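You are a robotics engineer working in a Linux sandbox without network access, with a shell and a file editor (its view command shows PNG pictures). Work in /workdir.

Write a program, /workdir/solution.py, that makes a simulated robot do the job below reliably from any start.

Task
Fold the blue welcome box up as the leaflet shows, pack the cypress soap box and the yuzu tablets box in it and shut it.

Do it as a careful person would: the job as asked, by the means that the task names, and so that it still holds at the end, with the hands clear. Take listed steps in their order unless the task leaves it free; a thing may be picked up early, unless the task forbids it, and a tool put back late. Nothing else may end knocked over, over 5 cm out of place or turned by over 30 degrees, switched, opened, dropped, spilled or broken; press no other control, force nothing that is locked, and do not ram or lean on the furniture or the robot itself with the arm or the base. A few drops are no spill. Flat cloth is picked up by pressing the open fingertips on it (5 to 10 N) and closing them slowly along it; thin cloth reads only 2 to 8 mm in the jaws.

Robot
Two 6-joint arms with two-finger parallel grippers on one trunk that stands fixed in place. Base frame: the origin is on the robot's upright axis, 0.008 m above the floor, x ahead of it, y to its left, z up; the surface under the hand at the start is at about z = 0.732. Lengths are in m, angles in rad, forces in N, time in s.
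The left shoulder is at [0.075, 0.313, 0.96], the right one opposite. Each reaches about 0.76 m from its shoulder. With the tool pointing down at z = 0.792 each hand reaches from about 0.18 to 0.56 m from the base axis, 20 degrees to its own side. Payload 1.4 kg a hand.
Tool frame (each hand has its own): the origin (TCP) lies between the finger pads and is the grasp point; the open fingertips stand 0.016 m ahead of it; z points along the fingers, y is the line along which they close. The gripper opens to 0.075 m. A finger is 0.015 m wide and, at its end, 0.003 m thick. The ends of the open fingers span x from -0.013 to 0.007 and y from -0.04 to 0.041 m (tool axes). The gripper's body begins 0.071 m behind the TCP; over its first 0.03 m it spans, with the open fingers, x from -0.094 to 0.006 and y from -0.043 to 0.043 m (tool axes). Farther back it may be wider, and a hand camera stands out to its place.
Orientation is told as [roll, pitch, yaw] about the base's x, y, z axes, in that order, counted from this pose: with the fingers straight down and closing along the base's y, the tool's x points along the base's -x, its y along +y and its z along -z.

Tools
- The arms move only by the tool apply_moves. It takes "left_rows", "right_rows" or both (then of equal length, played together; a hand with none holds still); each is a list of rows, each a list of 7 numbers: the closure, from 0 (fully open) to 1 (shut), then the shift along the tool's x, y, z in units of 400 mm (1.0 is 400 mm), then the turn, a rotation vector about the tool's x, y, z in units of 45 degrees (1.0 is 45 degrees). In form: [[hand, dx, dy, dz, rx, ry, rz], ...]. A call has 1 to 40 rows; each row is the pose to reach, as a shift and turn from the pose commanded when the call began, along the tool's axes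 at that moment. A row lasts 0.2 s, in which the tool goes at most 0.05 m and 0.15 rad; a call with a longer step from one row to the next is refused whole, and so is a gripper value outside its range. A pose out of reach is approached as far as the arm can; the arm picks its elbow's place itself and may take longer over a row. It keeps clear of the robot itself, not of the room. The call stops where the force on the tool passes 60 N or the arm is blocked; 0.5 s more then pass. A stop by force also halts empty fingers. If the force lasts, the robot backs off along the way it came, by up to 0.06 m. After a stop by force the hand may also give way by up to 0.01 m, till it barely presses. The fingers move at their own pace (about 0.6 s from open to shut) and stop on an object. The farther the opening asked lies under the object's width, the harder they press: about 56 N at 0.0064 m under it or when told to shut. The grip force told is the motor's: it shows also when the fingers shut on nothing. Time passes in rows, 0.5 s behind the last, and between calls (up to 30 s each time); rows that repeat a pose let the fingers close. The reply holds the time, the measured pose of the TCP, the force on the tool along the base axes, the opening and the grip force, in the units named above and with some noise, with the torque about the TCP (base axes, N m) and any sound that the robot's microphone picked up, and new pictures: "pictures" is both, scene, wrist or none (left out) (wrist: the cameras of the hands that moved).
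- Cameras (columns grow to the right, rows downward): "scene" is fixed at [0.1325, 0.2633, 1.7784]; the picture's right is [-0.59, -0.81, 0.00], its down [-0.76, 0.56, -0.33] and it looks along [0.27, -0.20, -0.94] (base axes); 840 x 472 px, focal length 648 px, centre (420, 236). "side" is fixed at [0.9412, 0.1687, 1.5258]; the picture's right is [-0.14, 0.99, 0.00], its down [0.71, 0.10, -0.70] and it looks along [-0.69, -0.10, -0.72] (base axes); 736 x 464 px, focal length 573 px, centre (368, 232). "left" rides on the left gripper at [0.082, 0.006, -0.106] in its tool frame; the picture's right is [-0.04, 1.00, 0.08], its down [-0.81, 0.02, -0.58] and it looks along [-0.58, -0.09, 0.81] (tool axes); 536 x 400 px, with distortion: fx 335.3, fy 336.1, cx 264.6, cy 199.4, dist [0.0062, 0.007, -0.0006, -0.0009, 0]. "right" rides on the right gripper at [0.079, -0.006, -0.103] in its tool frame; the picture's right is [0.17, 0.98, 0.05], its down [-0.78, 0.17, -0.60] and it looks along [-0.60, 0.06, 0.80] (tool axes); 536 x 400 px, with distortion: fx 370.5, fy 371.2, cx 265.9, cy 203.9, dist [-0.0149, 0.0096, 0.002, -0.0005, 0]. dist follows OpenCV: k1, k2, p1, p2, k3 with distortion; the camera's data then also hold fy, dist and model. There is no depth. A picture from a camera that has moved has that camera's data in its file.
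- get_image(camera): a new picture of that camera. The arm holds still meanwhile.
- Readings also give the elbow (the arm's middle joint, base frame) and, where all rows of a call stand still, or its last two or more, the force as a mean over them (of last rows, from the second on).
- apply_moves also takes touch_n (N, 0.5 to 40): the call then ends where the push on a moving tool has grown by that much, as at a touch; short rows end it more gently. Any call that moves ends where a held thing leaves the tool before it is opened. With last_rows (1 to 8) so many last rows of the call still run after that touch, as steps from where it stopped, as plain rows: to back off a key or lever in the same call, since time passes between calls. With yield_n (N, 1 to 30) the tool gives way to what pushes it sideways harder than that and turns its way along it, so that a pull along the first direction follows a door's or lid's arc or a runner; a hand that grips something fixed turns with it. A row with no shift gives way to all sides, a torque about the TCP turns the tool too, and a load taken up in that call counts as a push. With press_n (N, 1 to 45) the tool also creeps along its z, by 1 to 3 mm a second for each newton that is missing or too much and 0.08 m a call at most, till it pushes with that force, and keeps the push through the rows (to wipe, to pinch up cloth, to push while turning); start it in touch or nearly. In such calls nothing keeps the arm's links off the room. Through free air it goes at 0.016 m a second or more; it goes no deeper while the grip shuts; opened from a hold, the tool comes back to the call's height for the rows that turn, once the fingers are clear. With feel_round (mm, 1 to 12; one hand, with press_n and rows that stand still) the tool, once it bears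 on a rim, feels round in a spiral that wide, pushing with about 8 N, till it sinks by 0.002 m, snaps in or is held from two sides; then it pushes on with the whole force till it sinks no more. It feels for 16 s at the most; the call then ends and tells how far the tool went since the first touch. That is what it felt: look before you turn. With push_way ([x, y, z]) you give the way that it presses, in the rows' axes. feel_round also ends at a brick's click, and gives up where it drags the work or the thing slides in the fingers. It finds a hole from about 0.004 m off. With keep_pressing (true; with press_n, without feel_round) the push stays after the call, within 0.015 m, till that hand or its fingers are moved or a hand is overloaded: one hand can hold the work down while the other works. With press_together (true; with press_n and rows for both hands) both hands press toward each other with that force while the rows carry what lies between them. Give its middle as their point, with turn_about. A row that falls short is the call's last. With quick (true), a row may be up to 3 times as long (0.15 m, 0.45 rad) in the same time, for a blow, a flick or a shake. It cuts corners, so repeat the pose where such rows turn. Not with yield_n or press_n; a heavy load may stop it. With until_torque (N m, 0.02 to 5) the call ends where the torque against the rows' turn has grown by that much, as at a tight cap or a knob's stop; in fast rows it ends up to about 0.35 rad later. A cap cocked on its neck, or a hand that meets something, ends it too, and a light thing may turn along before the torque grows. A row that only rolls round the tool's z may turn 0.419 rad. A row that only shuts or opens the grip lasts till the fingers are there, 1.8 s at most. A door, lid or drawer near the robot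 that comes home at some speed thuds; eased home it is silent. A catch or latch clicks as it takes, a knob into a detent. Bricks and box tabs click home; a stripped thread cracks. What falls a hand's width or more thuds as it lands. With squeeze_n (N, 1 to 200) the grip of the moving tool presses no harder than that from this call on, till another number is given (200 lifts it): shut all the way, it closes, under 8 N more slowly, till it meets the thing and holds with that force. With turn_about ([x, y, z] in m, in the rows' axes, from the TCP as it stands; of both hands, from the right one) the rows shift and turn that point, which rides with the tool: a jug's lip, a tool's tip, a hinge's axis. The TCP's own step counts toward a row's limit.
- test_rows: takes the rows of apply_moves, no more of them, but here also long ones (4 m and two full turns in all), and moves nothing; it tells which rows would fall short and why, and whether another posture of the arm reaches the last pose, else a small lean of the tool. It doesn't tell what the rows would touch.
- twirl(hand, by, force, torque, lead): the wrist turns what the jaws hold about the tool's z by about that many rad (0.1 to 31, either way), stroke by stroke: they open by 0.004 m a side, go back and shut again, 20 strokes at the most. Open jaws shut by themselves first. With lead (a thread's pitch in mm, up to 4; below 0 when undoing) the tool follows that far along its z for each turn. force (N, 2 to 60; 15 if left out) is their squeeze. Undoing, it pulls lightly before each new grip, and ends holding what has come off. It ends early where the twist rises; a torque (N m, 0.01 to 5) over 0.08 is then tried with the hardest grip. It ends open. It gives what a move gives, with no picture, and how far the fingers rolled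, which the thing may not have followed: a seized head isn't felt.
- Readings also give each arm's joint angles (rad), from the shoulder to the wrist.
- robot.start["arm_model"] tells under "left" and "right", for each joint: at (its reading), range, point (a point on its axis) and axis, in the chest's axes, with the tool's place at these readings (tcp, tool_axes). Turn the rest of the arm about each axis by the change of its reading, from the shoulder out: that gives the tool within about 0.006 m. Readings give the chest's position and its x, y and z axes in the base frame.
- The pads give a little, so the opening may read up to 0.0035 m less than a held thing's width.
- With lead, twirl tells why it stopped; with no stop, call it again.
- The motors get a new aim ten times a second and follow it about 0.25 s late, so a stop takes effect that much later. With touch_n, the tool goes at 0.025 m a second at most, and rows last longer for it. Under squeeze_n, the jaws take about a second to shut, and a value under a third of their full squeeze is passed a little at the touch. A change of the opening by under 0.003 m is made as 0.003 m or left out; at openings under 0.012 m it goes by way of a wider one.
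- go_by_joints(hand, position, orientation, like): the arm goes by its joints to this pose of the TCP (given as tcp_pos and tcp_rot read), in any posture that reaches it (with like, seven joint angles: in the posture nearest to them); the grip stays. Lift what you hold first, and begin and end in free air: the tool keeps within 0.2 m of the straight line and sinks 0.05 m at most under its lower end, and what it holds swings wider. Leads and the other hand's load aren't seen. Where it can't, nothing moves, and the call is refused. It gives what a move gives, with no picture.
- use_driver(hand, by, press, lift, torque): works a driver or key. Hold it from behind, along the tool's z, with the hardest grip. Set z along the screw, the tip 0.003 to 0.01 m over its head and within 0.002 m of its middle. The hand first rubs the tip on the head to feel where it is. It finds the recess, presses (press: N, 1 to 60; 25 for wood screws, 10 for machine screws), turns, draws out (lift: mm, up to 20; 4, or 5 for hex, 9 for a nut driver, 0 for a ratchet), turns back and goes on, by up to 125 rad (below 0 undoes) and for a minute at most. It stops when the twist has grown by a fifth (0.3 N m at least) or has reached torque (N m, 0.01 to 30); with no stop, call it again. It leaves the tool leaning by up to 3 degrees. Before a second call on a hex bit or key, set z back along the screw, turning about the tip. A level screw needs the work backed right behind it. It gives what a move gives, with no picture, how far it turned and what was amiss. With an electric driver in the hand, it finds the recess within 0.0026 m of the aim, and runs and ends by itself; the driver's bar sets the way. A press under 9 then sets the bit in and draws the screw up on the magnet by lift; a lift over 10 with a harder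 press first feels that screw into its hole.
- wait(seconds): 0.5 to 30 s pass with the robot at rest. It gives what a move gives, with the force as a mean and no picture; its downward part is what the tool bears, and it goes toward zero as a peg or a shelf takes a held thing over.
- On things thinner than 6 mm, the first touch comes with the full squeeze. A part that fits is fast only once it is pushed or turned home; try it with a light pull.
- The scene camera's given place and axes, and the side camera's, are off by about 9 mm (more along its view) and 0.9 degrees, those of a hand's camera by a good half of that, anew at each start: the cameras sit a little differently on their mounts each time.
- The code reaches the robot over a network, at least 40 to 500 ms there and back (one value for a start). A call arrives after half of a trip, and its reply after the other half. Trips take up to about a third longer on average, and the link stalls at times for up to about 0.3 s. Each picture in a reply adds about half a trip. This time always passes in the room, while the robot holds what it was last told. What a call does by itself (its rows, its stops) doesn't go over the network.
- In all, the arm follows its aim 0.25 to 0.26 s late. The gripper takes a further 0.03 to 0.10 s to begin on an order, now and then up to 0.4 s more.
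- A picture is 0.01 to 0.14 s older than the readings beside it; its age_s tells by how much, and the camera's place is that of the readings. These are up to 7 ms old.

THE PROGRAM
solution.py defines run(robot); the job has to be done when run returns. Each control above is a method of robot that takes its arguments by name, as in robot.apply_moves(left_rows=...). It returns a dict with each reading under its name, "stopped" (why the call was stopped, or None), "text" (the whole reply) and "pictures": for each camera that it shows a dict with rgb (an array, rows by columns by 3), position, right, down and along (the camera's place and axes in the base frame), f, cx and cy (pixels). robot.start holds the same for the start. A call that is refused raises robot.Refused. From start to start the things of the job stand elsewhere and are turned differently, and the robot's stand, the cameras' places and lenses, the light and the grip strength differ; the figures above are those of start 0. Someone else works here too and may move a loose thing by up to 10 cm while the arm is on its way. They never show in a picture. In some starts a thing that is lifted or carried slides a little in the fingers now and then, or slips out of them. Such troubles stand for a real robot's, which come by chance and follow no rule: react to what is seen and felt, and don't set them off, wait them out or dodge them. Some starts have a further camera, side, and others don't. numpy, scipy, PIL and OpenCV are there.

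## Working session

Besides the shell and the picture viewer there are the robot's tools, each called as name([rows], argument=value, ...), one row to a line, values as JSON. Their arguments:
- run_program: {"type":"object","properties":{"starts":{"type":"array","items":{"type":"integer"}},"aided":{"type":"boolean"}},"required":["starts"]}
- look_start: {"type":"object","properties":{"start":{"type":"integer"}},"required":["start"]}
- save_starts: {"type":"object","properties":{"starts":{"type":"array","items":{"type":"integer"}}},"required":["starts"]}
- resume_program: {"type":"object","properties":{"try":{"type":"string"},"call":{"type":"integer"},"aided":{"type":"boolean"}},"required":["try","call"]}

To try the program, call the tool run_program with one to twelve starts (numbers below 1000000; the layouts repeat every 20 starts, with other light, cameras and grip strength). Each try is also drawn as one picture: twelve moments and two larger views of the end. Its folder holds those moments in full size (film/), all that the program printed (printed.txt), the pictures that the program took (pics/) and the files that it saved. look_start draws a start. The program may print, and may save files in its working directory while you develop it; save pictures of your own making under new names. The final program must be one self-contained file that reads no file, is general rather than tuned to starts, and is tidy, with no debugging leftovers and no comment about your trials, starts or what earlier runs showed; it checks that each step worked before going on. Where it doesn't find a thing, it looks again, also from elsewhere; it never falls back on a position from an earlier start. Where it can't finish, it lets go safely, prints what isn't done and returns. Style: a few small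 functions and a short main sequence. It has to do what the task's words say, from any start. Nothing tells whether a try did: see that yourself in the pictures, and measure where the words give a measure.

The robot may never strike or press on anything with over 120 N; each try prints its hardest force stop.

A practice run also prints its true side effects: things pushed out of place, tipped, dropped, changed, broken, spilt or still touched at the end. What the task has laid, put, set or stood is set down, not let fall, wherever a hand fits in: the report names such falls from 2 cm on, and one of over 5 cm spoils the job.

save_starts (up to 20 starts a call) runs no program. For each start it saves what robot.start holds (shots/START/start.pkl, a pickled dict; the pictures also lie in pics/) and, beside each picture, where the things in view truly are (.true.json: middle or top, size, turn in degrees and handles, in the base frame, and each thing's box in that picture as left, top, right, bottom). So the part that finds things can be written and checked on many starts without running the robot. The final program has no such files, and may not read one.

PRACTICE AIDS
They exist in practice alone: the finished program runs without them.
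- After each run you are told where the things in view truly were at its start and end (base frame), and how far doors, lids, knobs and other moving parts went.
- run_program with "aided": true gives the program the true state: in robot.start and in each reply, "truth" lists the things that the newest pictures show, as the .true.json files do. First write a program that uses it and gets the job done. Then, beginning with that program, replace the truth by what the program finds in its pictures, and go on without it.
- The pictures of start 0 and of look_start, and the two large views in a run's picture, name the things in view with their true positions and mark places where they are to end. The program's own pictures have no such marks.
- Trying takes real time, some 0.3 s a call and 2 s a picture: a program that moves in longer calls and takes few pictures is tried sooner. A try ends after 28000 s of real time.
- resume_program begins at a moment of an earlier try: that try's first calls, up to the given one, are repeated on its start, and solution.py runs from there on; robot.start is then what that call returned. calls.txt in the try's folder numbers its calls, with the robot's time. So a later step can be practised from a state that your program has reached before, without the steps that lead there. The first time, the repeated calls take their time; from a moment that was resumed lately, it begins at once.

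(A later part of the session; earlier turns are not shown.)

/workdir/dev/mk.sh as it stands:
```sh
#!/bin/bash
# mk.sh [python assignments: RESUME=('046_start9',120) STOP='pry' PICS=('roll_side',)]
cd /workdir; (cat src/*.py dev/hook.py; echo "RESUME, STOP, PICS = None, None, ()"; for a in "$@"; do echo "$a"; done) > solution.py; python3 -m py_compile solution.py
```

resume_program(try="111_start362", call=148, aided=true)

```text
start 362: the program ran to its end; ended at 283 s after 6 calls; force stops 1, the hardest at 60 N; side effects: none; picture: runs/113_start362/film.png
truly, at the start (base frame, m): blue welcome box middle [0.424, -0.014, 0.733], turned -55.0 degrees; cypress soap box middle [0.575, -0.233, 0.741], turned -16.0 degrees; blue welcome box inside top [0.428, -0.012, 0.735], turned -55.0 degrees; yuzu tablets box middle [0.501, 0.308, 0.739], turned 144.0 degrees; blue welcome box right front ear middle [0.423, -0.151, 0.733], turned to -0.0 degrees (shut 90.0, open 0.0); blue welcome box left inner wall middle [0.318, 0.139, 0.733], turned to -0.0 degrees (shut 90.0, open 0.0); blue welcome box left wall top middle [0.336, 0.114, 0.733], turned to -0.0 degrees (shut 90.0, open 0.0); blue welcome box left outer wall middle [0.355, 0.087, 0.733], turned to -0.0 degrees (shut 90.0, open 0.0); blue welcome box right outer wall middle [0.494, -0.115, 0.733], turned to -0.0 degrees (shut 90.0, open 0.0); blue welcome box right wall top middle [0.512, -0.141, 0.733], turned to -0.0 degrees (shut 90.0, open 0.0); blue welcome box left front ear middle [0.295, 0.034, 0.733], turned to -0.0 degrees (shut 90.0, open 0.0); blue welcome box front wall middle [0.358, -0.059, 0.733], turned to 0.0 degrees (shut 90.0, open 0.0); blue welcome box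 right inner wall middle [0.53, -0.167, 0.733], turned to -0.0 degrees (shut 90.0, open 0.0); blue welcome box left back ear middle [0.425, 0.124, 0.733], turned to 0.0 degrees (shut 90.0, open 0.0); blue welcome box right back ear middle [0.553, -0.061, 0.733], turned to 0.0 degrees (shut 90.0, open 0.0); blue welcome box left lid wing middle [0.497, 0.162, 0.733], turned to 0.0 degrees (shut 90.0, open 0.0)
truly, at the end (base frame, m): blue welcome box middle [0.396, 0.01, 0.733], turned -88.0 degrees; cypress soap box middle [0.551, -0.271, 0.741], turned 0.0 degrees; blue welcome box inside top [0.4, 0.01, 0.735], turned -88.0 degrees; yuzu tablets box middle [0.501, 0.308, 0.739], turned 144.0 degrees; blue welcome box left front ear middle [0.314, 0.119, 0.742], turned to 1.3 degrees (shut 90.0, open 0.0); blue welcome box right front ear middle [0.322, -0.105, 0.742], turned to 0.7 degrees (shut 90.0, open 0.0); blue welcome box left inner wall middle [0.389, 0.196, 0.734], turned to -0.0 degrees (shut 90.0, open 0.0); blue welcome box right inner wall middle [0.402, -0.176, 0.734], turned to 0.3 degrees (shut 90.0, open 0.0); blue welcome box left wall top middle [0.39, 0.165, 0.734], turned to -0.0 degrees (shut 90.0, open 0.0); blue welcome box right wall top middle [0.401, -0.145, 0.734], turned to -0.4 degrees (shut 90.0, open 0.0); blue welcome box left outer wall middle [0.391, 0.132, 0.733], turned to 0.4 degrees (shut 90.0, open 0.0); blue welcome box right outer wall middle [0.4, -0.113, 0.733], turned to 0.4 degrees (shut 90.0, open 0.0); blue welcome box left back ear middle [0.464, 0.125, 0.752], turned to 1.1 degrees (shut 90.0, open 0.0); blue welcome box right back ear middle [0.472, -0.1, 0.751], turned to -0.0 degrees (shut 90.0, open 0.0);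 blue welcome box front wall middle [0.317, 0.007, 0.742], turned to 17.6 degrees (shut 90.0, open 0.0); blue welcome box left lid wing middle [0.525, 0.118, 0.805], turned to 1.3 degrees (shut 90.0, open 0.0)
truly, parts that move: blue welcome box right front ear turns from 90 (shut) to 0 (open) degrees: -0 at the start, -0 to 0.8 on the way, 0.7 at the end; blue welcome box left inner wall turns from 90 (shut) to 0 (open) degrees: -0 at the start, -0 to -0 on the way, -0 at the end; blue welcome box left wall top turns from 90 (shut) to 0 (open) degrees: -0 at the start, -0 to -0 on the way, -0 at the end; blue welcome box left outer wall turns from 90 (shut) to 0 (open) degrees: -0 at the start, -0 to 0.4 on the way, 0.4 at the end; blue welcome box right outer wall turns from 90 (shut) to 0 (open) degrees: -0 at the start, -0 to 0.6 on the way, 0.4 at the end; blue welcome box right wall top turns from 90 (shut) to 0 (open) degrees: -0 at the start, -0.4 to -0 on the way, -0.4 at the end; blue welcome box left front ear turns from 90 (shut) to 0 (open) degrees: -0 at the start, -0 to 1.3 on the way, 1.3 at the end; blue welcome box front wall turns from 90 (shut) to 0 (open) degrees: 0 at the start, 0 to 23.8 on the way, 17.6 at the end
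STOP 27 s
```

```bash
cd /workdir && cut -c1-260 runs/113_start362/trace.txt
```

```text
0 144 ! __init__+0 stopped in row 11 (right hand): the force on the tool passed its limit at 60 N (the readings are from after the stop); the commanded pose is
0 144 [ 11.2  -6.1 123.3  58.9  70.2 -50. ] [[-148.  -88.   24.  -88.    2. -118.]
 [ 173.  118.  175.   88.  178.  118.]] [-0.3  0.2  0.3 -0.4 -0.4  2.2]
0 144 [ 40.5  72.4  48.3  91.   68.8 -55.9] [[-148.  -88.   24.  -88.    2. -118.]
 [ 173.  118.  175.   88.  178.  118.]] [-0.6  0.1  0.1 -1.5 -0.7  0.1]
1 145 retreat+13 front=18|box 8,1,1| l -102,224,174 e0,0,0 r -71,48,113 e-3,3,-17
1 146 park+2 |box 8,1,1| l -104,225,175 e1,0,0 r -96,227,162 e9,2,-13
1 147 park+6 |box 8,1,1| r -107,226,174 e-2,1,-1
0 150   look 396,5,1 e-1,0,0 front18-1 back41-0
0 150 STOP
```

```bash
cd /workdir && dev/mk.sh && tail -2 solution.py
```

```text
FIX, ONCE, FINE, DO = {}, False, (), None
RESUME, STOP, PICS = None, None, ()
```

run_program(starts=[326,362,301,303,305,307,308,309,310,314,315,316], aided=true)

```text
start 326: the program ran to its end; ended at 1151 s after 636 calls; force stops 0; side effects: none; picture: runs/114_start326/film.png
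truly, at the start (base frame, m): blue welcome box middle [0.29, 0.174, 0.74], turned -82.0 degrees; cypress soap box middle [0.439, -0.124, 0.747], turned -144.0 degrees; blue welcome box inside top [0.294, 0.175, 0.742], turned -82.0 degrees; yuzu tablets box middle [0.399, 0.504, 0.747], turned 149.0 degrees; blue welcome box right wall top middle [0.311, 0.021, 0.74], turned to -0.0 degrees (shut 90.0, open 0.0); blue welcome box right outer wall middle [0.307, 0.053, 0.74], turned to -0.0 degrees (shut 90.0, open 0.0); blue welcome box right front ear middle [0.227, 0.052, 0.74], turned to -0.0 degrees (shut 90.0, open 0.0); blue welcome box right inner wall middle [0.316, -0.01, 0.74], turned to -0.0 degrees (shut 90.0, open 0.0); blue welcome box right back ear middle [0.384, 0.074, 0.74], turned to 0.0 degrees (shut 90.0, open 0.0); blue welcome box left wall top middle [0.269, 0.328, 0.74], turned to -0.0 degrees (shut 90.0, open 0.0); blue welcome box left inner wall middle [0.265, 0.359, 0.74], turned to -0.0 degrees (shut 90.0, open 0.0); blue welcome box left outer wall middle [0.273, 0.296, 0.74], turned to -0.0 degrees (shut 90.0, open 0.0); blue welcome box front wall middle [0.211, 0.163, 0.74], turned to 0.0 degrees (shut 90.0, open 0.0); blue welcome box left back ear middle [0.353, 0.297, 0.74], turned to 0.0 degrees (shut 90.0, open 0.0); blue welcome box left front ear middle [0.196, 0.275, 0.74], turned to -0.0 degrees (shut 90.0, open 0.0); blue welcome box back wall middle [0.37, 0.185, 0.74], turned to -0.0 degrees (shut 90.0, open 0.0)
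truly, at the end (base frame, m): blue welcome box middle [0.379, 0.012, 0.74], turned -91.0 degrees; cypress soap box middle [0.392, 0.012, 0.75], turned -91.0 degrees; blue welcome box inside top [0.383, 0.012, 0.742], turned -91.0 degrees; yuzu tablets box middle [0.391, 0.008, 0.768], turned 88.0 degrees; blue welcome box left wall top middle [0.381, 0.103, 0.798], turned to 94.1 degrees (shut 90.0, open 0.0); blue welcome box left front ear middle [0.351, 0.103, 0.768], turned to 89.4 degrees (shut 90.0, open 0.0); blue welcome box right wall top middle [0.378, -0.078, 0.798], turned to 92.3 degrees (shut 90.0, open 0.0); blue welcome box left outer wall middle [0.381, 0.106, 0.769], turned to 89.5 degrees (shut 90.0, open 0.0); blue welcome box left inner wall middle [0.381, 0.099, 0.77], turned to 85.2 degrees (shut 90.0, open 0.0); blue welcome box left lid wing middle [0.382, 0.093, 0.775], turned to 93.0 degrees (shut 90.0, open 0.0); blue welcome box right front ear middle [0.348, -0.077, 0.768], turned to 89.4 degrees (shut 90.0, open 0.0); blue welcome box right outer wall middle [0.378, -0.081, 0.769], turned to 89.5 degrees (shut 90.0, open 0.0); blue welcome box right inner wall middle [0.378, -0.074, 0.77], turned to 87.0 degrees (shut 90.0, open 0.0); blue welcome box right lid wing middle [0.379, -0.069, 0.775], turned to 92.1 degrees (shut 90.0, open 0.0); blue welcome box left back ear middle [0.409, 0.102, 0.767], turned to 89.5 degrees (shut 90.0, open 0.0); blue welcome box right back ear middle [0.406, -0.078, 0.767], turned to 89.5 degrees (shut 90.0, open 0.0)
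truly, parts that move: blue welcome box right wall top turns from 90 (shut) to 0 (open) degrees: -0 at the start, -0.5 to 98.8 on the way, 92.3 at the end; blue welcome box right outer wall turns from 90 (shut) to 0 (open) degrees: -0 at the start, -0 to 90.4 on the way, 89.5 at the end; blue welcome box right front ear turns from 90 (shut) to 0 (open) degrees: -0 at the start, -20.4 to 152.5 on the way, 89.4 at the end; blue welcome box right inner wall turns from 90 (shut) to 0 (open) degrees: -0 at the start, -0 to 109.9 on the way, 87 at the end; blue welcome box right back ear turns from 90 (shut) to 0 (open) degrees: 0 at the start, -20.7 to 149.1 on the way, 89.5 at the end; blue welcome box left wall top turns from 90 (shut) to 0 (open) degrees: -0 at the start, -0 to 99.7 on the way, 94.1 at the end; blue welcome box left inner wall turns from 90 (shut) to 0 (open) degrees: -0 at the start, -0 to 111.2 on the way, 85.2 at the end; blue welcome box left outer wall turns from 90 (shut) to 0 (open) degrees: -0 at the start, -0 to 90.4 on the way, 89.5 at the end
DONE 1646 s

start 362: the program ran to its end; ended at 1101 s after 581 calls; force stops 0; side effects: none; picture: runs/114_start362/film.png
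truly, at the start (base frame, m): blue welcome box middle [0.424, -0.014, 0.733], turned -55.0 degrees; cypress soap box middle [0.575, -0.233, 0.741], turned -16.0 degrees; blue welcome box inside top [0.428, -0.012, 0.735], turned -55.0 degrees; yuzu tablets box middle [0.501, 0.308, 0.739], turned 144.0 degrees; blue welcome box right front ear middle [0.423, -0.151, 0.733], turned to -0.0 degrees (shut 90.0, open 0.0); blue welcome box left inner wall middle [0.318, 0.139, 0.733], turned to -0.0 degrees (shut 90.0, open 0.0); blue welcome box left wall top middle [0.336, 0.114, 0.733], turned to -0.0 degrees (shut 90.0, open 0.0); blue welcome box left outer wall middle [0.355, 0.087, 0.733], turned to -0.0 degrees (shut 90.0, open 0.0); blue welcome box right outer wall middle [0.494, -0.115, 0.733], turned to -0.0 degrees (shut 90.0, open 0.0); blue welcome box right wall top middle [0.512, -0.141, 0.733], turned to -0.0 degrees (shut 90.0, open 0.0); blue welcome box left front ear middle [0.295, 0.034, 0.733], turned to -0.0 degrees (shut 90.0, open 0.0); blue welcome box front wall middle [0.358, -0.059, 0.733], turned to 0.0 degrees (shut 90.0, open 0.0); blue welcome box right inner wall middle [0.53, -0.167, 0.733], turned to -0.0 degrees (shut 90.0, open 0.0); blue welcome box left back ear middle [0.425, 0.124, 0.733], turned to 0.0 degrees (shut 90.0, open 0.0); blue welcome box right back ear middle [0.553, -0.061, 0.733], turned to 0.0 degrees (shut 90.0, open 0.0); blue welcome box left lid wing middle [0.497, 0.162, 0.733], turned to 0.0 degrees (shut 90.0, open 0.0)
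truly, at the end (base frame, m): blue welcome box middle [0.382, 0.011, 0.733], turned -89.0 degrees; cypress soap box middle [0.397, 0.011, 0.744], turned 93.0 degrees; blue welcome box inside top [0.386, 0.011, 0.735], turned -89.0 degrees; yuzu tablets box middle [0.39, 0.008, 0.761], turned 90.0 degrees; blue welcome box left wall top middle [0.381, 0.101, 0.791], turned to 94.1 degrees (shut 90.0, open 0.0); blue welcome box left front ear middle [0.352, 0.1, 0.761], turned to 89.4 degrees (shut 90.0, open 0.0); blue welcome box right wall top middle [0.383, -0.08, 0.791], turned to 93.5 degrees (shut 90.0, open 0.0); blue welcome box left outer wall middle [0.381, 0.104, 0.762], turned to 89.5 degrees (shut 90.0, open 0.0); blue welcome box right front ear middle [0.354, -0.08, 0.761], turned to 89.4 degrees (shut 90.0, open 0.0); blue welcome box left lid wing middle [0.382, 0.092, 0.768], turned to 91.2 degrees (shut 90.0, open 0.0); blue welcome box left inner wall middle [0.381, 0.097, 0.763], turned to 85.2 degrees (shut 90.0, open 0.0); blue welcome box right outer wall middle [0.384, -0.083, 0.762], turned to 89.5 degrees (shut 90.0, open 0.0); blue welcome box right inner wall middle [0.383, -0.076, 0.763], turned to 85.8 degrees (shut 90.0, open 0.0); blue welcome box right lid wing middle [0.385, -0.071, 0.768], turned to 90.9 degrees (shut 90.0, open 0.0); blue welcome box left back ear middle [0.41, 0.101, 0.76], turned to 89.5 degrees (shut 90.0, open 0.0); blue welcome box right back ear middle [0.412, -0.079, 0.76], turned to 89.5 degrees (shut 90.0, open 0.0)
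truly, parts that move: blue welcome box right front ear turns from 90 (shut) to 0 (open) degrees: -0 at the start, -16.5 to 150.7 on the way, 89.4 at the end; blue welcome box left inner wall turns from 90 (shut) to 0 (open) degrees: -0 at the start, -0 to 111.2 on the way, 85.2 at the end; blue welcome box left wall top turns from 90 (shut) to 0 (open) degrees: -0 at the start, -0 to 99.7 on the way, 94.1 at the end; blue welcome box left outer wall turns from 90 (shut) to 0 (open) degrees: -0 at the start, -0 to 90.4 on the way, 89.5 at the end; blue welcome box right outer wall turns from 90 (shut) to 0 (open) degrees: -0 at the start, -0 to 90.4 on the way, 89.5 at the end; blue welcome box right wall top turns from 90 (shut) to 0 (open) degrees: -0 at the start, -0.5 to 98.4 on the way, 93.5 at the end; blue welcome box left front ear turns from 90 (shut) to 0 (open) degrees: -0 at the start, -16.5 to 149.7 on the way, 89.4 at the end; blue welcome box front wall turns from 90 (shut) to 0 (open) degrees: 0 at the start, 0 to 144.5 on the way, 89.3 at the end
DONE 1692 s

start 301: the program ran to its end; ended at 1275 s after 599 calls; force stops 0; side effects: none; picture: runs/114_start301/film.png
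truly, at the start (base frame, m): blue welcome box middle [0.379, -0.088, 0.733], turned -105.0 degrees; cypress soap box middle [0.518, -0.433, 0.742], turned 79.0 degrees; blue welcome box inside top [0.382, -0.089, 0.735], turned -105.0 degrees; yuzu tablets box middle [0.606, 0.207, 0.741], turned -7.0 degrees; blue welcome box right inner wall middle [0.33, -0.267, 0.733], turned to -0.0 degrees (shut 90.0, open 0.0); blue welcome box right wall top middle [0.338, -0.237, 0.733], turned to -0.0 degrees (shut 90.0, open 0.0); blue welcome box right outer wall middle [0.346, -0.206, 0.733], turned to -0.0 degrees (shut 90.0, open 0.0); blue welcome box right front ear middle [0.273, -0.175, 0.733], turned to -0.0 degrees (shut 90.0, open 0.0); blue pyjama top middle [0.74, 0.499, 0.766], its own corners (two of the hem, then the upper outer ends) [[0.758, 0.399, 0.735], [0.774, 0.49, 0.733], [0.821, 0.557, 0.736], [0.641, 0.479, 0.733]], the middle of its top edge [0.713, 0.599, 0.743], 23% lying open; blue welcome box right back ear middle [0.425, -0.217, 0.733], turned to 0.0 degrees (shut 90.0, open 0.0); blue welcome box left inner wall middle [0.427, 0.092, 0.733], turned to -0.0 degrees (shut 90.0, open 0.0)
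truly, at the end (base frame, m): blue welcome box middle [0.376, -0.003, 0.733], turned -89.0 degrees; cypress soap box middle [0.389, 0.001, 0.745], turned 92.0 degrees; blue welcome box inside top [0.38, -0.003, 0.735], turned -89.0 degrees; yuzu tablets box middle [0.389, -0.006, 0.763], turned -88.0 degrees; blue welcome box right wall top middle [0.378, -0.093, 0.791], turned to 94.2 degrees (shut 90.0, open 0.0); blue welcome box left wall top middle [0.374, 0.087, 0.791], turned to 93.4 degrees (shut 90.0, open 0.0); blue welcome box right front ear middle [0.349, -0.094, 0.761], turned to 89.4 degrees (shut 90.0, open 0.0); blue welcome box left front ear middle [0.345, 0.087, 0.761], turned to 89.4 degrees (shut 90.0, open 0.0); blue welcome box right outer wall middle [0.378, -0.096, 0.763], turned to 89.5 degrees (shut 90.0, open 0.0); blue welcome box left outer wall middle [0.374, 0.091, 0.763], turned to 89.5 degrees (shut 90.0, open 0.0); blue welcome box right inner wall middle [0.378, -0.089, 0.763], turned to 85.0 degrees (shut 90.0, open 0.0); blue welcome box right lid wing middle [0.379, -0.084, 0.768], turned to 92.9 degrees (shut 90.0, open 0.0); blue welcome box left inner wall middle [0.374, 0.084, 0.763], turned to 85.8 degrees (shut 90.0, open 0.0); blue welcome box left lid wing middle [0.375, 0.078, 0.768], turned to 92.6 degrees (shut 90.0, open 0.0); blue welcome box left back ear middle [0.403, 0.088, 0.761], turned to 89.4 degrees (shut 90.0, open 0.0); blue welcome box right back ear middle [0.407, -0.092, 0.761], turned to 89.5 degrees (shut 90.0, open 0.0)
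truly, parts that move: blue welcome box right inner wall turns from 90 (shut) to 0 (open) degrees: -0 at the start, -0 to 110.2 on the way, 85 at the end; blue welcome box right wall top turns from 90 (shut) to 0 (open) degrees: -0 at the start, -0.5 to 99.6 on the way, 94.2 at the end; blue welcome box right outer wall turns from 90 (shut) to 0 (open) degrees: -0 at the start, -0 to 90.4 on the way, 89.5 at the end; blue welcome box right front ear turns from 90 (shut) to 0 (open) degrees: -0 at the start, -26.9 to 150.8 on the way, 89.4 at the end; blue welcome box right back ear turns from 90 (shut) to 0 (open) degrees: 0 at the start, -26.4 to 153.2 on the way, 89.5 at the end; blue welcome box left inner wall turns from 90 (shut) to 0 (open) degrees: -0 at the start, -0 to 110 on the way, 85.8 at the end; blue welcome box left wall top turns from 90 (shut) to 0 (open) degrees: -0 at the start, -0 to 99.6 on the way, 93.4 at the end; blue welcome box left outer wall turns from 90 (shut) to 0 (open) degrees: -0 at the start, -0 to 90.5 on the way, 89.5 at the end
DONE 1767 s

start 303: the program ran to its end; ended at 1202 s after 588 calls; force stops 0; side effects: none; picture: runs/114_start303/film.png
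truly, at the start (base frame, m): blue welcome box middle [0.312, 0.087, 0.739], turned -86.0 degrees; cypress soap box middle [0.396, -0.213, 0.747], turned 151.0 degrees; blue welcome box inside top [0.316, 0.087, 0.74], turned -86.0 degrees; yuzu tablets box middle [0.488, 0.367, 0.745], turned -16.0 degrees; blue welcome box right front ear middle [0.241, -0.031, 0.739], turned to -0.0 degrees (shut 90.0, open 0.0); blue welcome box right outer wall middle [0.32, -0.036, 0.739], turned to -0.0 degrees (shut 90.0, open 0.0); blue welcome box right wall top middle [0.322, -0.068, 0.739], turned to -0.0 degrees (shut 90.0, open 0.0); blue welcome box right inner wall middle [0.324, -0.099, 0.739], turned to -0.0 degrees (shut 90.0, open 0.0); blue welcome box front wall middle [0.232, 0.081, 0.739], turned to 0.0 degrees (shut 90.0, open 0.0); blue welcome box right back ear middle [0.398, -0.021, 0.739], turned to 0.0 degrees (shut 90.0, open 0.0); blue welcome box back wall middle [0.393, 0.092, 0.739], turned to -0.0 degrees (shut 90.0, open 0.0); blue welcome box right lid wing middle [0.478, -0.006, 0.739], turned to 0.0 degrees (shut 90.0, open 0.0); blue welcome box left front ear middle [0.226, 0.194, 0.739], turned to -0.0 degrees (shut 90.0, open 0.0); blue welcome box lid middle [0.471, 0.097, 0.739], turned to -0.0 degrees (shut 90.0, open 0.0); blue welcome box left outer wall middle [0.305, 0.209, 0.739], turned to -0.0 degrees (shut 90.0, open 0.0); blue welcome box left back ear middle [0.384, 0.204, 0.739], turned to 0.0 degrees (shut 90.0, open 0.0)
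truly, at the end (base frame, m): blue welcome box middle [0.393, -0.02, 0.739], turned -86.0 degrees; cypress soap box middle [0.406, -0.019, 0.75], turned -85.0 degrees; blue welcome box inside top [0.397, -0.02, 0.74], turned -86.0 degrees; yuzu tablets box middle [0.402, -0.021, 0.767], turned -85.0 degrees; blue welcome box right wall top middle [0.399, -0.11, 0.796], turned to 93.1 degrees (shut 90.0, open 0.0); blue welcome box right front ear middle [0.37, -0.112, 0.766], turned to 89.4 degrees (shut 90.0, open 0.0); blue welcome box right lid wing middle [0.398, -0.102, 0.778], turned to 90.4 degrees (shut 90.0, open 0.0); blue welcome box left wall top middle [0.387, 0.07, 0.796], turned to 94.1 degrees (shut 90.0, open 0.0); blue welcome box right outer wall middle [0.4, -0.113, 0.768], turned to 89.5 degrees (shut 90.0, open 0.0); blue welcome box right inner wall middle [0.399, -0.106, 0.768], turned to 86.2 degrees (shut 90.0, open 0.0); blue welcome box left front ear middle [0.357, 0.068, 0.766], turned to 89.4 degrees (shut 90.0, open 0.0); blue welcome box left outer wall middle [0.386, 0.073, 0.768], turned to 89.5 degrees (shut 90.0, open 0.0); blue welcome box left lid wing middle [0.387, 0.061, 0.778], turned to 92.5 degrees (shut 90.0, open 0.0); blue welcome box right back ear middle [0.428, -0.108, 0.766], turned to 89.5 degrees (shut 90.0, open 0.0); blue welcome box left inner wall middle [0.387, 0.066, 0.768], turned to 85.2 degrees (shut 90.0, open 0.0); blue welcome box left back ear middle [0.415, 0.072, 0.766], turned to 89.4 degrees (shut 90.0, open 0.0)
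truly, parts that move: blue welcome box right front ear turns from 90 (shut) to 0 (open) degrees: -0 at the start, -7.4 to 157.6 on the way, 89.4 at the end; blue welcome box right outer wall turns from 90 (shut) to 0 (open) degrees: -0 at the start, -0.4 to 90.4 on the way, 89.5 at the end; blue welcome box right wall top turns from 90 (shut) to 0 (open) degrees: -0 at the start, -0.5 to 98.9 on the way, 93.1 at the end; blue welcome box right inner wall turns from 90 (shut) to 0 (open) degrees: -0 at the start, -0.1 to 111.6 on the way, 86.2 at the end; blue welcome box front wall turns from 90 (shut) to 0 (open) degrees: 0 at the start, 0 to 141.4 on the way, 89.2 at the end; blue welcome box right back ear turns from 90 (shut) to 0 (open) degrees: 0 at the start, -5.8 to 148.8 on the way, 89.5 at the end; blue welcome box back wall turns from 90 (shut) to 0 (open) degrees: -0 at the start, -0 to 139.8 on the way, 91 at the end; blue welcome box right lid wing turns from 90 (shut) to 0 (open) degrees: 0 at the start, -0.2 to 157.3 on the way, 90.4 at the end
DONE 1791 s

start 305: the program ran to its end; ended at 1441 s after 849 calls; force stops 0; side effects: none; picture: runs/114_start305/film.png
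truly, at the start (base frame, m): blue welcome box middle [0.271, 0.055, 0.739], turned -107.0 degrees; cypress soap box middle [0.454, -0.253, 0.746], turned -10.0 degrees; blue welcome box inside top [0.275, 0.054, 0.74], turned -107.0 degrees; yuzu tablets box middle [0.531, 0.333, 0.745], turned -165.0 degrees; blue welcome box left inner wall middle [0.326, 0.234, 0.739], turned to -0.0 degrees (shut 90.0, open 0.0); blue welcome box left wall top middle [0.317, 0.204, 0.739], turned to -0.0 degrees (shut 90.0, open 0.0); blue welcome box left front ear middle [0.229, 0.186, 0.739], turned to -0.0 degrees (shut 90.0, open 0.0); blue welcome box left outer wall middle [0.307, 0.173, 0.739], turned to -0.0 degrees (shut 90.0, open 0.0); blue welcome box right inner wall middle [0.217, -0.123, 0.739], turned to -0.0 degrees (shut 90.0, open 0.0)
truly, at the end (base frame, m): blue welcome box middle [0.378, 0.02, 0.739], turned -89.0 degrees; cypress soap box middle [0.391, 0.023, 0.749], turned 93.0 degrees; blue welcome box inside top [0.382, 0.02, 0.74], turned -89.0 degrees; yuzu tablets box middle [0.392, 0.018, 0.766], turned 92.0 degrees; blue welcome box left wall top middle [0.376, 0.11, 0.796], turned to 94.1 degrees (shut 90.0, open 0.0); blue welcome box left front ear middle [0.347, 0.11, 0.766], turned to 89.4 degrees (shut 90.0, open 0.0); blue welcome box left outer wall middle [0.376, 0.114, 0.768], turned to 89.5 degrees (shut 90.0, open 0.0); blue welcome box left lid wing middle [0.377, 0.102, 0.773], turned to 91.7 degrees (shut 90.0, open 0.0); blue welcome box left inner wall middle [0.376, 0.107, 0.768], turned to 85.1 degrees (shut 90.0, open 0.0); blue welcome box right wall top middle [0.381, -0.07, 0.796], turned to 92.1 degrees (shut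 90.0, open 0.0); blue welcome box right front ear middle [0.351, -0.071, 0.766], turned to 89.4 degrees (shut 90.0, open 0.0); blue welcome box left back ear middle [0.405, 0.111, 0.766], turned to 89.4 degrees (shut 90.0, open 0.0); blue welcome box right outer wall middle [0.381, -0.073, 0.768], turned to 89.5 degrees (shut 90.0, open 0.0); blue welcome box right inner wall middle [0.38, -0.066, 0.768], turned to 87.2 degrees (shut 90.0, open 0.0); blue welcome box right lid wing middle [0.381, -0.06, 0.773], turned to 94.1 degrees (shut 90.0, open 0.0); blue welcome box right back ear middle [0.409, -0.069, 0.766], turned to 89.5 degrees (shut 90.0, open 0.0)
truly, parts that move: blue welcome box left inner wall turns from 90 (shut) to 0 (open) degrees: -0 at the start, -0 to 110.8 on the way, 85.1 at the end; blue welcome box left wall top turns from 90 (shut) to 0 (open) degrees: -0 at the start, -0 to 99.4 on the way, 94.1 at the end; blue welcome box left front ear turns from 90 (shut) to 0 (open) degrees: -0 at the start, -18.3 to 151.7 on the way, 89.4 at the end; blue welcome box left outer wall turns from 90 (shut) to 0 (open) degrees: -0 at the start, -0 to 90.5 on the way, 89.5 at the end; blue welcome box right inner wall turns from 90 (shut) to 0 (open) degrees: -0 at the start, -0 to 110.8 on the way, 87.2 at the end; blue welcome box left back ear turns from 90 (shut) to 0 (open) degrees: 0 at the start, -18 to 146.1 on the way, 89.4 at the end; blue welcome box left lid wing turns from 90 (shut) to 0 (open) degrees: 0 at the start, 0 to 160.8 on the way, 91.7 at the end; blue welcome box back wall turns from 90 (shut) to 0 (open) degrees: -0 at the start, -0 to 144.5 on the way, 91.1 at the end
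DONE 1892 s

start 307: the program ran to its end; ended at 1274 s after 701 calls; force stops 0; side effects: none; picture: runs/114_start307/film.png
truly, at the start (base frame, m): blue welcome box middle [0.351, -0.049, 0.735], turned -125.0 degrees; cypress soap box middle [0.482, -0.322, 0.743], turned -16.0 degrees; blue welcome box inside top [0.354, -0.051, 0.736], turned -125.0 degrees; yuzu tablets box middle [0.414, 0.289, 0.741], turned -123.0 degrees; blue welcome box left front ear middle [0.35, 0.089, 0.735], turned to -0.0 degrees (shut 90.0, open 0.0); blue welcome box front wall middle [0.285, -0.003, 0.735], turned to 0.0 degrees (shut 90.0, open 0.0); blue welcome box left outer wall middle [0.421, 0.052, 0.735], turned to -0.0 degrees (shut 90.0, open 0.0); blue welcome box left wall top middle [0.439, 0.078, 0.735], turned to -0.0 degrees (shut 90.0, open 0.0); blue welcome box left inner wall middle [0.457, 0.104, 0.735], turned to -0.0 degrees (shut 90.0, open 0.0); blue welcome box left back ear middle [0.48, -0.002, 0.735], turned to 0.0 degrees (shut 90.0, open 0.0); blue welcome box back wall middle [0.417, -0.095, 0.735], turned to -0.0 degrees (shut 90.0, open 0.0); blue welcome box right front ear middle [0.221, -0.095, 0.735], turned to -0.0 degrees (shut 90.0, open 0.0); blue welcome box right outer wall middle [0.28, -0.149, 0.735], turned to -0.0 degrees (shut 90.0, open 0.0); blue welcome box left lid wing middle [0.541, -0.056, 0.735], turned to 0.0 degrees (shut 90.0, open 0.0); blue welcome box right wall top middle [0.262, -0.175, 0.735], turned to -0.0 degrees (shut 90.0, open 0.0); blue welcome box right back ear middle [0.351, -0.186, 0.735], turned to 0.0 degrees (shut 90.0, open 0.0)
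truly, at the end (base frame, m): blue welcome box middle [0.381, 0.01, 0.735], turned -89.0 degrees; cypress soap box middle [0.393, 0.01, 0.746], turned 91.0 degrees; blue welcome box inside top [0.385, 0.01, 0.736], turned -89.0 degrees; yuzu tablets box middle [0.392, 0.006, 0.763], turned 91.0 degrees; blue welcome box left wall top middle [0.379, 0.1, 0.792], turned to 94.0 degrees (shut 90.0, open 0.0); blue welcome box right wall top middle [0.382, -0.081, 0.793], turned to 91.8 degrees (shut 90.0, open 0.0); blue welcome box left front ear middle [0.35, 0.099, 0.762], turned to 89.4 degrees (shut 90.0, open 0.0); blue welcome box left outer wall middle [0.379, 0.103, 0.764], turned to 89.5 degrees (shut 90.0, open 0.0); blue welcome box left inner wall middle [0.379, 0.096, 0.764], turned to 85.3 degrees (shut 90.0, open 0.0); blue welcome box left lid wing middle [0.38, 0.091, 0.769], turned to 92.2 degrees (shut 90.0, open 0.0); blue welcome box right outer wall middle [0.382, -0.084, 0.764], turned to 89.5 degrees (shut 90.0, open 0.0); blue welcome box right inner wall middle [0.382, -0.077, 0.764], turned to 87.5 degrees (shut 90.0, open 0.0); blue welcome box right lid wing middle [0.383, -0.072, 0.769], turned to 91.5 degrees (shut 90.0, open 0.0); blue welcome box left back ear middle [0.408, 0.1, 0.762], turned to 89.5 degrees (shut 90.0, open 0.0); blue welcome box front wall middle [0.329, 0.009, 0.763], turned to 89.2 degrees (shut 90.0, open 0.0); blue welcome box tuck flap middle [0.332, 0.009, 0.763], turned to 88.2 degrees (shut 90.0, open 0.0)
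truly, parts that move: blue welcome box left front ear turns from 90 (shut) to 0 (open) degrees: -0 at the start, -22.2 to 152.2 on the way, 89.4 at the end; blue welcome box front wall turns from 90 (shut) to 0 (open) degrees: 0 at the start, 0 to 146.4 on the way, 89.2 at the end; blue welcome box left outer wall turns from 90 (shut) to 0 (open) degrees: -0 at the start, -0 to 90.4 on the way, 89.5 at the end; blue welcome box left wall top turns from 90 (shut) to 0 (open) degrees: -0 at the start, -0 to 99.5 on the way, 94 at the end; blue welcome box left inner wall turns from 90 (shut) to 0 (open) degrees: -0 at the start, -0 to 110 on the way, 85.3 at the end; blue welcome box left back ear turns from 90 (shut) to 0 (open) degrees: 0 at the start, -14.9 to 147.2 on the way, 89.5 at the end; blue welcome box back wall turns from 90 (shut) to 0 (open) degrees: -0 at the start, -0 to 143.4 on the way, 91.2 at the end; blue welcome box right front ear turns from 90 (shut) to 0 (open) degrees: -0 at the start, -22.2 to 150.3 on the way, 89.4 at the end
DONE 1815 s

start 308: the program ran to its end; ended at 1234 s after 573 calls; force stops 0; side effects: none; picture: runs/114_start308/film.png
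truly, at the start (base frame, m): blue welcome box middle [0.337, 0.084, 0.74], turned -122.0 degrees; cypress soap box middle [0.466, -0.296, 0.747], turned -92.0 degrees; blue welcome box inside top [0.34, 0.082, 0.742], turned -122.0 degrees; yuzu tablets box middle [0.549, 0.358, 0.747], turned -83.0 degrees; blue welcome box right back ear middle [0.345, -0.054, 0.74], turned to 0.0 degrees (shut 90.0, open 0.0); blue welcome box right wall top middle [0.255, -0.048, 0.74], turned to -0.0 degrees (shut 90.0, open 0.0); blue welcome box right inner wall middle [0.238, -0.074, 0.74], turned to -0.0 degrees (shut 90.0, open 0.0); blue welcome box right outer wall middle [0.272, -0.02, 0.74], turned to -0.0 degrees (shut 90.0, open 0.0); blue welcome box right lid wing middle [0.418, -0.088, 0.74], turned to 0.0 degrees (shut 90.0, open 0.0); blue welcome box right front ear middle [0.21, 0.03, 0.74], turned to -0.0 degrees (shut 90.0, open 0.0); blue welcome box back wall middle [0.405, 0.041, 0.74], turned to -0.0 degrees (shut 90.0, open 0.0); blue welcome box lid middle [0.472, -0.001, 0.74], turned to -0.0 degrees (shut 90.0, open 0.0); blue welcome box front wall middle [0.269, 0.126, 0.74], turned to 0.0 degrees (shut 90.0, open 0.0); blue welcome box tuck flap middle [0.536, -0.041, 0.74], turned to -0.0 degrees (shut 90.0, open 0.0); blue welcome box left back ear middle [0.464, 0.137, 0.74], turned to 0.0 degrees (shut 90.0, open 0.0); blue welcome box left lid wing middle [0.527, 0.087, 0.74], turned to 0.0 degrees (shut 90.0, open 0.0)
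truly, at the end (base frame, m): blue welcome box middle [0.371, 0.003, 0.74], turned -89.0 degrees; cypress soap box middle [0.383, 0.007, 0.75], turned -89.0 degrees; blue welcome box inside top [0.375, 0.003, 0.742], turned -89.0 degrees; blue welcome box left wall top middle [0.37, 0.093, 0.798], turned to 94.2 degrees (shut 90.0, open 0.0); blue welcome box right wall top middle [0.372, -0.087, 0.798], turned to 94.0 degrees (shut 90.0, open 0.0); blue welcome box left front ear middle [0.341, 0.093, 0.768], turned to 89.6 degrees (shut 90.0, open 0.0); blue welcome box left outer wall middle [0.37, 0.097, 0.769], turned to 89.5 degrees (shut 90.0, open 0.0); blue welcome box right outer wall middle [0.372, -0.09, 0.769], turned to 89.5 degrees (shut 90.0, open 0.0); blue welcome box left lid wing middle [0.371, 0.085, 0.775], turned to 90.5 degrees (shut 90.0, open 0.0); blue welcome box left inner wall middle [0.37, 0.09, 0.769], turned to 85.1 degrees (shut 90.0, open 0.0); blue welcome box right lid wing middle [0.373, -0.078, 0.775], turned to 91.3 degrees (shut 90.0, open 0.0); blue welcome box right inner wall middle [0.372, -0.083, 0.769], turned to 85.3 degrees (shut 90.0, open 0.0); blue welcome box left back ear middle [0.398, 0.094, 0.767], turned to 89.5 degrees (shut 90.0, open 0.0); blue welcome box lid middle [0.371, 0.003, 0.796], turned to 91.5 degrees (shut 90.0, open 0.0); blue welcome box front wall middle [0.319, 0.003, 0.769], turned to 89.3 degrees (shut 90.0, open 0.0); blue welcome box tuck flap middle [0.322, 0.003, 0.768], turned to 88.1 degrees (shut 90.0, open 0.0)
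truly, parts that move: blue welcome box right back ear turns from 90 (shut) to 0 (open) degrees: 0 at the start, -10.1 to 145.9 on the way, 89.4 at the end; blue welcome box right wall top turns from 90 (shut) to 0 (open) degrees: -0 at the start, -0.6 to 98.9 on the way, 94 at the end; blue welcome box right inner wall turns from 90 (shut) to 0 (open) degrees: -0 at the start, -0 to 110.8 on the way, 85.3 at the end; blue welcome box right outer wall turns from 90 (shut) to 0 (open) degrees: -0 at the start, -0.2 to 90.5 on the way, 89.5 at the end; blue welcome box right lid wing turns from 90 (shut) to 0 (open) degrees: 0 at the start, -0.1 to 158.7 on the way, 91.3 at the end; blue welcome box right front ear turns from 90 (shut) to 0 (open) degrees: -0 at the start, -16.6 to 161.4 on the way, 89.4 at the end; blue welcome box back wall turns from 90 (shut) to 0 (open) degrees: -0 at the start, -0 to 142 on the way, 91.1 at the end; blue welcome box lid turns from 90 (shut) to 0 (open) degrees: -0 at the start, -7.3 to 91.5 on the way, 91.5 at the end
DONE 1922 s

start 309: the program ran to its end; ended at 1148 s after 505 calls; force stops 0; side effects: none; picture: runs/114_start309/film.png
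truly, at the start (base frame, m): blue welcome box middle [0.345, 0.054, 0.749], turned -93.0 degrees; cypress soap box middle [0.515, -0.247, 0.757], turned 140.0 degrees; blue welcome box inside top [0.349, 0.054, 0.751], turned -93.0 degrees; yuzu tablets box middle [0.573, 0.34, 0.756], turned 129.0 degrees; blue welcome box right front ear middle [0.26, -0.054, 0.749], turned to -0.0 degrees (shut 90.0, open 0.0); blue welcome box right wall top middle [0.336, -0.101, 0.749], turned to -0.0 degrees (shut 90.0, open 0.0); blue welcome box right outer wall middle [0.338, -0.068, 0.749], turned to -0.0 degrees (shut 90.0, open 0.0); blue welcome box right inner wall middle [0.334, -0.132, 0.749], turned to -0.0 degrees (shut 90.0, open 0.0); blue welcome box front wall middle [0.265, 0.059, 0.749], turned to 0.0 degrees (shut 90.0, open 0.0); blue welcome box right back ear middle [0.418, -0.063, 0.749], turned to 0.0 degrees (shut 90.0, open 0.0); blue welcome box back wall middle [0.426, 0.049, 0.749], turned to -0.0 degrees (shut 90.0, open 0.0); blue welcome box left inner wall middle [0.356, 0.24, 0.749], turned to -0.0 degrees (shut 90.0, open 0.0); blue welcome box right lid wing middle [0.499, -0.058, 0.749], turned to 0.0 degrees (shut 90.0, open 0.0); blue welcome box left wall top middle [0.354, 0.208, 0.749], turned to -0.0 degrees (shut 90.0, open 0.0); blue welcome box left front ear middle [0.273, 0.171, 0.749], turned to -0.0 degrees (shut 90.0, open 0.0); blue welcome box left outer wall middle [0.352, 0.176, 0.749], turned to -0.0 degrees (shut 90.0, open 0.0)
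truly, at the end (base frame, m): blue welcome box middle [0.4, 0.002, 0.749], turned -92.0 degrees; cypress soap box middle [0.411, 0.002, 0.76], turned -91.0 degrees; blue welcome box inside top [0.404, 0.002, 0.751], turned -92.0 degrees; yuzu tablets box middle [0.414, -0.002, 0.778], turned 89.0 degrees; blue welcome box right wall top middle [0.397, -0.088, 0.807], turned to 92.0 degrees (shut 90.0, open 0.0); blue welcome box left wall top middle [0.402, 0.092, 0.807], turned to 94.4 degrees (shut 90.0, open 0.0); blue welcome box left front ear middle [0.373, 0.093, 0.777], turned to 89.4 degrees (shut 90.0, open 0.0); blue welcome box right front ear middle [0.368, -0.087, 0.777], turned to 89.4 degrees (shut 90.0, open 0.0); blue welcome box right outer wall middle [0.397, -0.092, 0.778], turned to 89.5 degrees (shut 90.0, open 0.0); blue welcome box left outer wall middle [0.402, 0.095, 0.778], turned to 89.5 degrees (shut 90.0, open 0.0); blue welcome box right inner wall middle [0.397, -0.085, 0.779], turned to 87.3 degrees (shut 90.0, open 0.0); blue welcome box left inner wall middle [0.402, 0.088, 0.778], turned to 84.9 degrees (shut 90.0, open 0.0); blue welcome box right lid wing middle [0.398, -0.079, 0.784], turned to 92.7 degrees (shut 90.0, open 0.0); blue welcome box left lid wing middle [0.403, 0.083, 0.784], turned to 92.5 degrees (shut 90.0, open 0.0); blue welcome box right back ear middle [0.425, -0.089, 0.776], turned to 89.5 degrees (shut 90.0, open 0.0); blue welcome box left back ear middle [0.431, 0.091, 0.776], turned to 89.5 degrees (shut 90.0, open 0.0)
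truly, parts that move: blue welcome box right front ear turns from 90 (shut) to 0 (open) degrees: -0 at the start, -10.8 to 149.2 on the way, 89.4 at the end; blue welcome box right wall top turns from 90 (shut) to 0 (open) degrees: -0 at the start, -0.5 to 94.5 on the way, 92 at the end; blue welcome box right outer wall turns from 90 (shut) to 0 (open) degrees: -0 at the start, -0 to 90.4 on the way, 89.5 at the end; blue welcome box right inner wall turns from 90 (shut) to 0 (open) degrees: -0 at the start, -0 to 111.4 on the way, 87.3 at the end; blue welcome box front wall turns from 90 (shut) to 0 (open) degrees: 0 at the start, 0 to 141.6 on the way, 89.2 at the end; blue welcome box right back ear turns from 90 (shut) to 0 (open) degrees: 0 at the start, -10.7 to 149.9 on the way, 89.5 at the end; blue welcome box back wall turns from 90 (shut) to 0 (open) degrees: -0 at the start, -0 to 141.3 on the way, 91.2 at the end; blue welcome box left inner wall turns from 90 (shut) to 0 (open) degrees: -0 at the start, -0 to 111.6 on the way, 84.9 at the end
DONE 1690 s

start 310: the program ran to its end; ended at 970 s after 450 calls; force stops 0; side effects: none; picture: runs/114_start310/film.png
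truly, at the start (base frame, m): blue welcome box middle [0.394, 0.13, 0.739], turned -95.0 degrees; cypress soap box middle [0.581, -0.092, 0.746], turned 88.0 degrees; blue welcome box inside top [0.398, 0.13, 0.74], turned -95.0 degrees; yuzu tablets box middle [0.56, 0.368, 0.745], turned 99.0 degrees; blue welcome box left inner wall middle [0.411, 0.316, 0.739], turned to -0.0 degrees (shut 90.0, open 0.0); blue welcome box left wall top middle [0.408, 0.284, 0.739], turned to -0.0 degrees (shut 90.0, open 0.0); blue welcome box left front ear middle [0.326, 0.249, 0.739], turned to -0.0 degrees (shut 90.0, open 0.0); blue welcome box left outer wall middle [0.405, 0.252, 0.739], turned to -0.0 degrees (shut 90.0, open 0.0); blue pyjama top middle [0.609, 0.72, 0.771], its own corners (two of the hem, then the upper outer ends) [[0.647, 0.626, 0.741], [0.645, 0.718, 0.739], [0.676, 0.793, 0.741], [0.516, 0.679, 0.738]], the middle of its top edge [0.563, 0.812, 0.748], 23% lying open; blue welcome box right inner wall middle [0.377, -0.055, 0.739], turned to -0.0 degrees (shut 90.0, open 0.0)
truly, at the end (base frame, m): blue welcome box middle [0.224, -0.012, 0.79], turned -132.0 degrees; cypress soap box middle [0.556, -0.201, 0.746], turned 0.0 degrees; blue welcome box inside top [0.225, -0.013, 0.786], turned -132.0 degrees; yuzu tablets box middle [0.56, 0.368, 0.745], turned 99.0 degrees; blue welcome box right wall top middle [0.206, -0.117, 0.791], turned to 93.4 degrees (shut 90.0, open 0.0); blue welcome box right front ear middle [0.184, -0.097, 0.82], turned to 89.4 degrees (shut 90.0, open 0.0); blue welcome box right lid wing middle [0.236, -0.161, 0.739], turned to 1.4 degrees (shut 90.0, open 0.0); blue welcome box right outer wall middle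 [0.183, -0.101, 0.791], turned to 89.5 degrees (shut 90.0, open 0.0); blue welcome box right inner wall middle [0.188, -0.095, 0.791], turned to 85.9 degrees (shut 90.0, open 0.0); blue welcome box front wall middle [0.245, -0.03, 0.843], turned to 88.4 degrees (shut 90.0, open 0.0); blue welcome box tuck flap middle [0.36, -0.134, 0.739], turned to 0.9 degrees (shut 90.0, open 0.0); blue welcome box right back ear middle [0.184, -0.097, 0.761], turned to 89.4 degrees (shut 90.0, open 0.0); blue welcome box left front ear middle [0.305, 0.037, 0.82], turned to 88.9 degrees (shut 90.0, open 0.0); blue welcome box lid middle [0.304, -0.084, 0.739], turned to 0.0 degrees (shut 90.0, open 0.0); blue welcome box left outer wall middle [0.313, 0.047, 0.791], turned to 70.5 degrees (shut 90.0, open 0.0); blue welcome box left wall top middle [0.339, 0.032, 0.791], turned to 76.1 degrees (shut 90.0, open 0.0)
truly, parts that move: blue welcome box left inner wall turns from 90 (shut) to 0 (open) degrees: -0 at the start, -0 to 49.1 on the way, 29.1 at the end; blue welcome box left wall top turns from 90 (shut) to 0 (open) degrees: -0 at the start, -0 to 99.4 on the way, 76.1 at the end; blue welcome box left front ear turns from 90 (shut) to 0 (open) degrees: -0 at the start, -4.4 to 156.8 on the way, 88.9 at the end; blue welcome box left outer wall turns from 90 (shut) to 0 (open) degrees: -0 at the start, -0 to 90.4 on the way, 70.5 at the end; blue welcome box right inner wall turns from 90 (shut) to 0 (open) degrees: -0 at the start, -0 to 110.7 on the way, 85.9 at the end; blue welcome box front wall turns from 90 (shut) to 0 (open) degrees: 0 at the start, 0 to 139.1 on the way, 88.4 at the end; blue welcome box left back ear turns from 90 (shut) to 0 (open) degrees: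 0 at the start, -6.5 to 148.8 on the way, 87.8 at the end; blue welcome box back wall turns from 90 (shut) to 0 (open) degrees: -0 at the start, -0 to 140.4 on the way, 89.5 at the end
FAILED the box is not to be seen 1572 s

start 314: the program ran to its end; ended at 1232 s after 574 calls; force stops 0; side effects: none; picture: runs/114_start314/film.png
truly, at the start (base frame, m): blue welcome box middle [0.429, -0.057, 0.736], turned -134.0 degrees; cypress soap box middle [0.505, -0.312, 0.744], turned -115.0 degrees; blue welcome box inside top [0.432, -0.06, 0.738], turned -134.0 degrees; yuzu tablets box middle [0.601, 0.391, 0.742], turned -64.0 degrees; blue welcome box right front ear middle [0.294, -0.082, 0.736], turned to -0.0 degrees (shut 90.0, open 0.0); blue welcome box right outer wall middle [0.343, -0.145, 0.736], turned to -0.0 degrees (shut 90.0, open 0.0); blue welcome box right wall top middle [0.321, -0.168, 0.736], turned to -0.0 degrees (shut 90.0, open 0.0); blue welcome box right inner wall middle [0.299, -0.191, 0.736], turned to -0.0 degrees (shut 90.0, open 0.0); blue welcome box right back ear middle [0.407, -0.193, 0.736], turned to 0.0 degrees (shut 90.0, open 0.0); blue welcome box front wall middle [0.371, -0.001, 0.736], turned to 0.0 degrees (shut 90.0, open 0.0); blue welcome box left front ear middle [0.451, 0.079, 0.736], turned to -0.0 degrees (shut 90.0, open 0.0); blue welcome box back wall middle [0.487, -0.113, 0.736], turned to -0.0 degrees (shut 90.0, open 0.0); blue welcome box right lid wing middle [0.471, -0.242, 0.736], turned to 0.0 degrees (shut 90.0, open 0.0); blue welcome box left outer wall middle [0.514, 0.031, 0.736], turned to -0.0 degrees (shut 90.0, open 0.0); blue welcome box left wall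 top middle [0.537, 0.054, 0.736], turned to -0.0 degrees (shut 90.0, open 0.0); blue welcome box left inner wall middle [0.559, 0.076, 0.736], turned to -0.0 degrees (shut 90.0, open 0.0)
truly, at the end (base frame, m): blue welcome box middle [0.39, -0.006, 0.736], turned -89.0 degrees; cypress soap box middle [0.403, -0.006, 0.747], turned -89.0 degrees; blue welcome box inside top [0.394, -0.006, 0.738], turned -89.0 degrees; yuzu tablets box middle [0.398, -0.009, 0.763], turned -89.0 degrees; blue welcome box right wall top middle [0.392, -0.096, 0.794], turned to 92.5 degrees (shut 90.0, open 0.0); blue welcome box right front ear middle [0.363, -0.096, 0.764], turned to 89.4 degrees (shut 90.0, open 0.0); blue welcome box left wall top middle [0.388, 0.085, 0.794], turned to 94.0 degrees (shut 90.0, open 0.0); blue welcome box right outer wall middle [0.392, -0.099, 0.766], turned to 89.5 degrees (shut 90.0, open 0.0); blue welcome box left front ear middle [0.359, 0.084, 0.764], turned to 89.4 degrees (shut 90.0, open 0.0); blue welcome box right inner wall middle [0.392, -0.092, 0.766], turned to 86.8 degrees (shut 90.0, open 0.0); blue welcome box right lid wing middle [0.393, -0.087, 0.771], turned to 92.1 degrees (shut 90.0, open 0.0); blue welcome box left outer wall middle [0.388, 0.088, 0.766], turned to 89.5 degrees (shut 90.0, open 0.0); blue welcome box left inner wall middle [0.388, 0.081, 0.766], turned to 85.3 degrees (shut 90.0, open 0.0); blue welcome box left lid wing middle [0.389, 0.075, 0.771], turned to 94.1 degrees (shut 90.0, open 0.0); blue welcome box right back ear middle [0.42, -0.095, 0.763], turned to 89.5 degrees (shut 90.0, open 0.0); blue welcome box left back ear middle [0.417, 0.085, 0.763], turned to 89.5 degrees (shut 90.0,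 open 0.0)
truly, parts that move: blue welcome box right front ear turns from 90 (shut) to 0 (open) degrees: -0 at the start, -15.3 to 149.7 on the way, 89.4 at the end; blue welcome box right outer wall turns from 90 (shut) to 0 (open) degrees: -0 at the start, -0 to 90.4 on the way, 89.5 at the end; blue welcome box right wall top turns from 90 (shut) to 0 (open) degrees: -0 at the start, -0.6 to 98.6 on the way, 92.5 at the end; blue welcome box right inner wall turns from 90 (shut) to 0 (open) degrees: -0 at the start, -0 to 110.9 on the way, 86.8 at the end; blue welcome box right back ear turns from 90 (shut) to 0 (open) degrees: 0 at the start, -19.6 to 149.7 on the way, 89.5 at the end; blue welcome box front wall turns from 90 (shut) to 0 (open) degrees: 0 at the start, 0 to 143.7 on the way, 89.2 at the end; blue welcome box left front ear turns from 90 (shut) to 0 (open) degrees: -0 at the start, -15.3 to 151 on the way, 89.4 at the end; blue welcome box back wall turns from 90 (shut) to 0 (open) degrees: -0 at the start, -0 to 144.9 on the way, 91.3 at the end
DONE 1760 s

start 315: the program ran to its end; ended at 1385 s after 678 calls; force stops 0; side effects: none; picture: runs/114_start315/film.png
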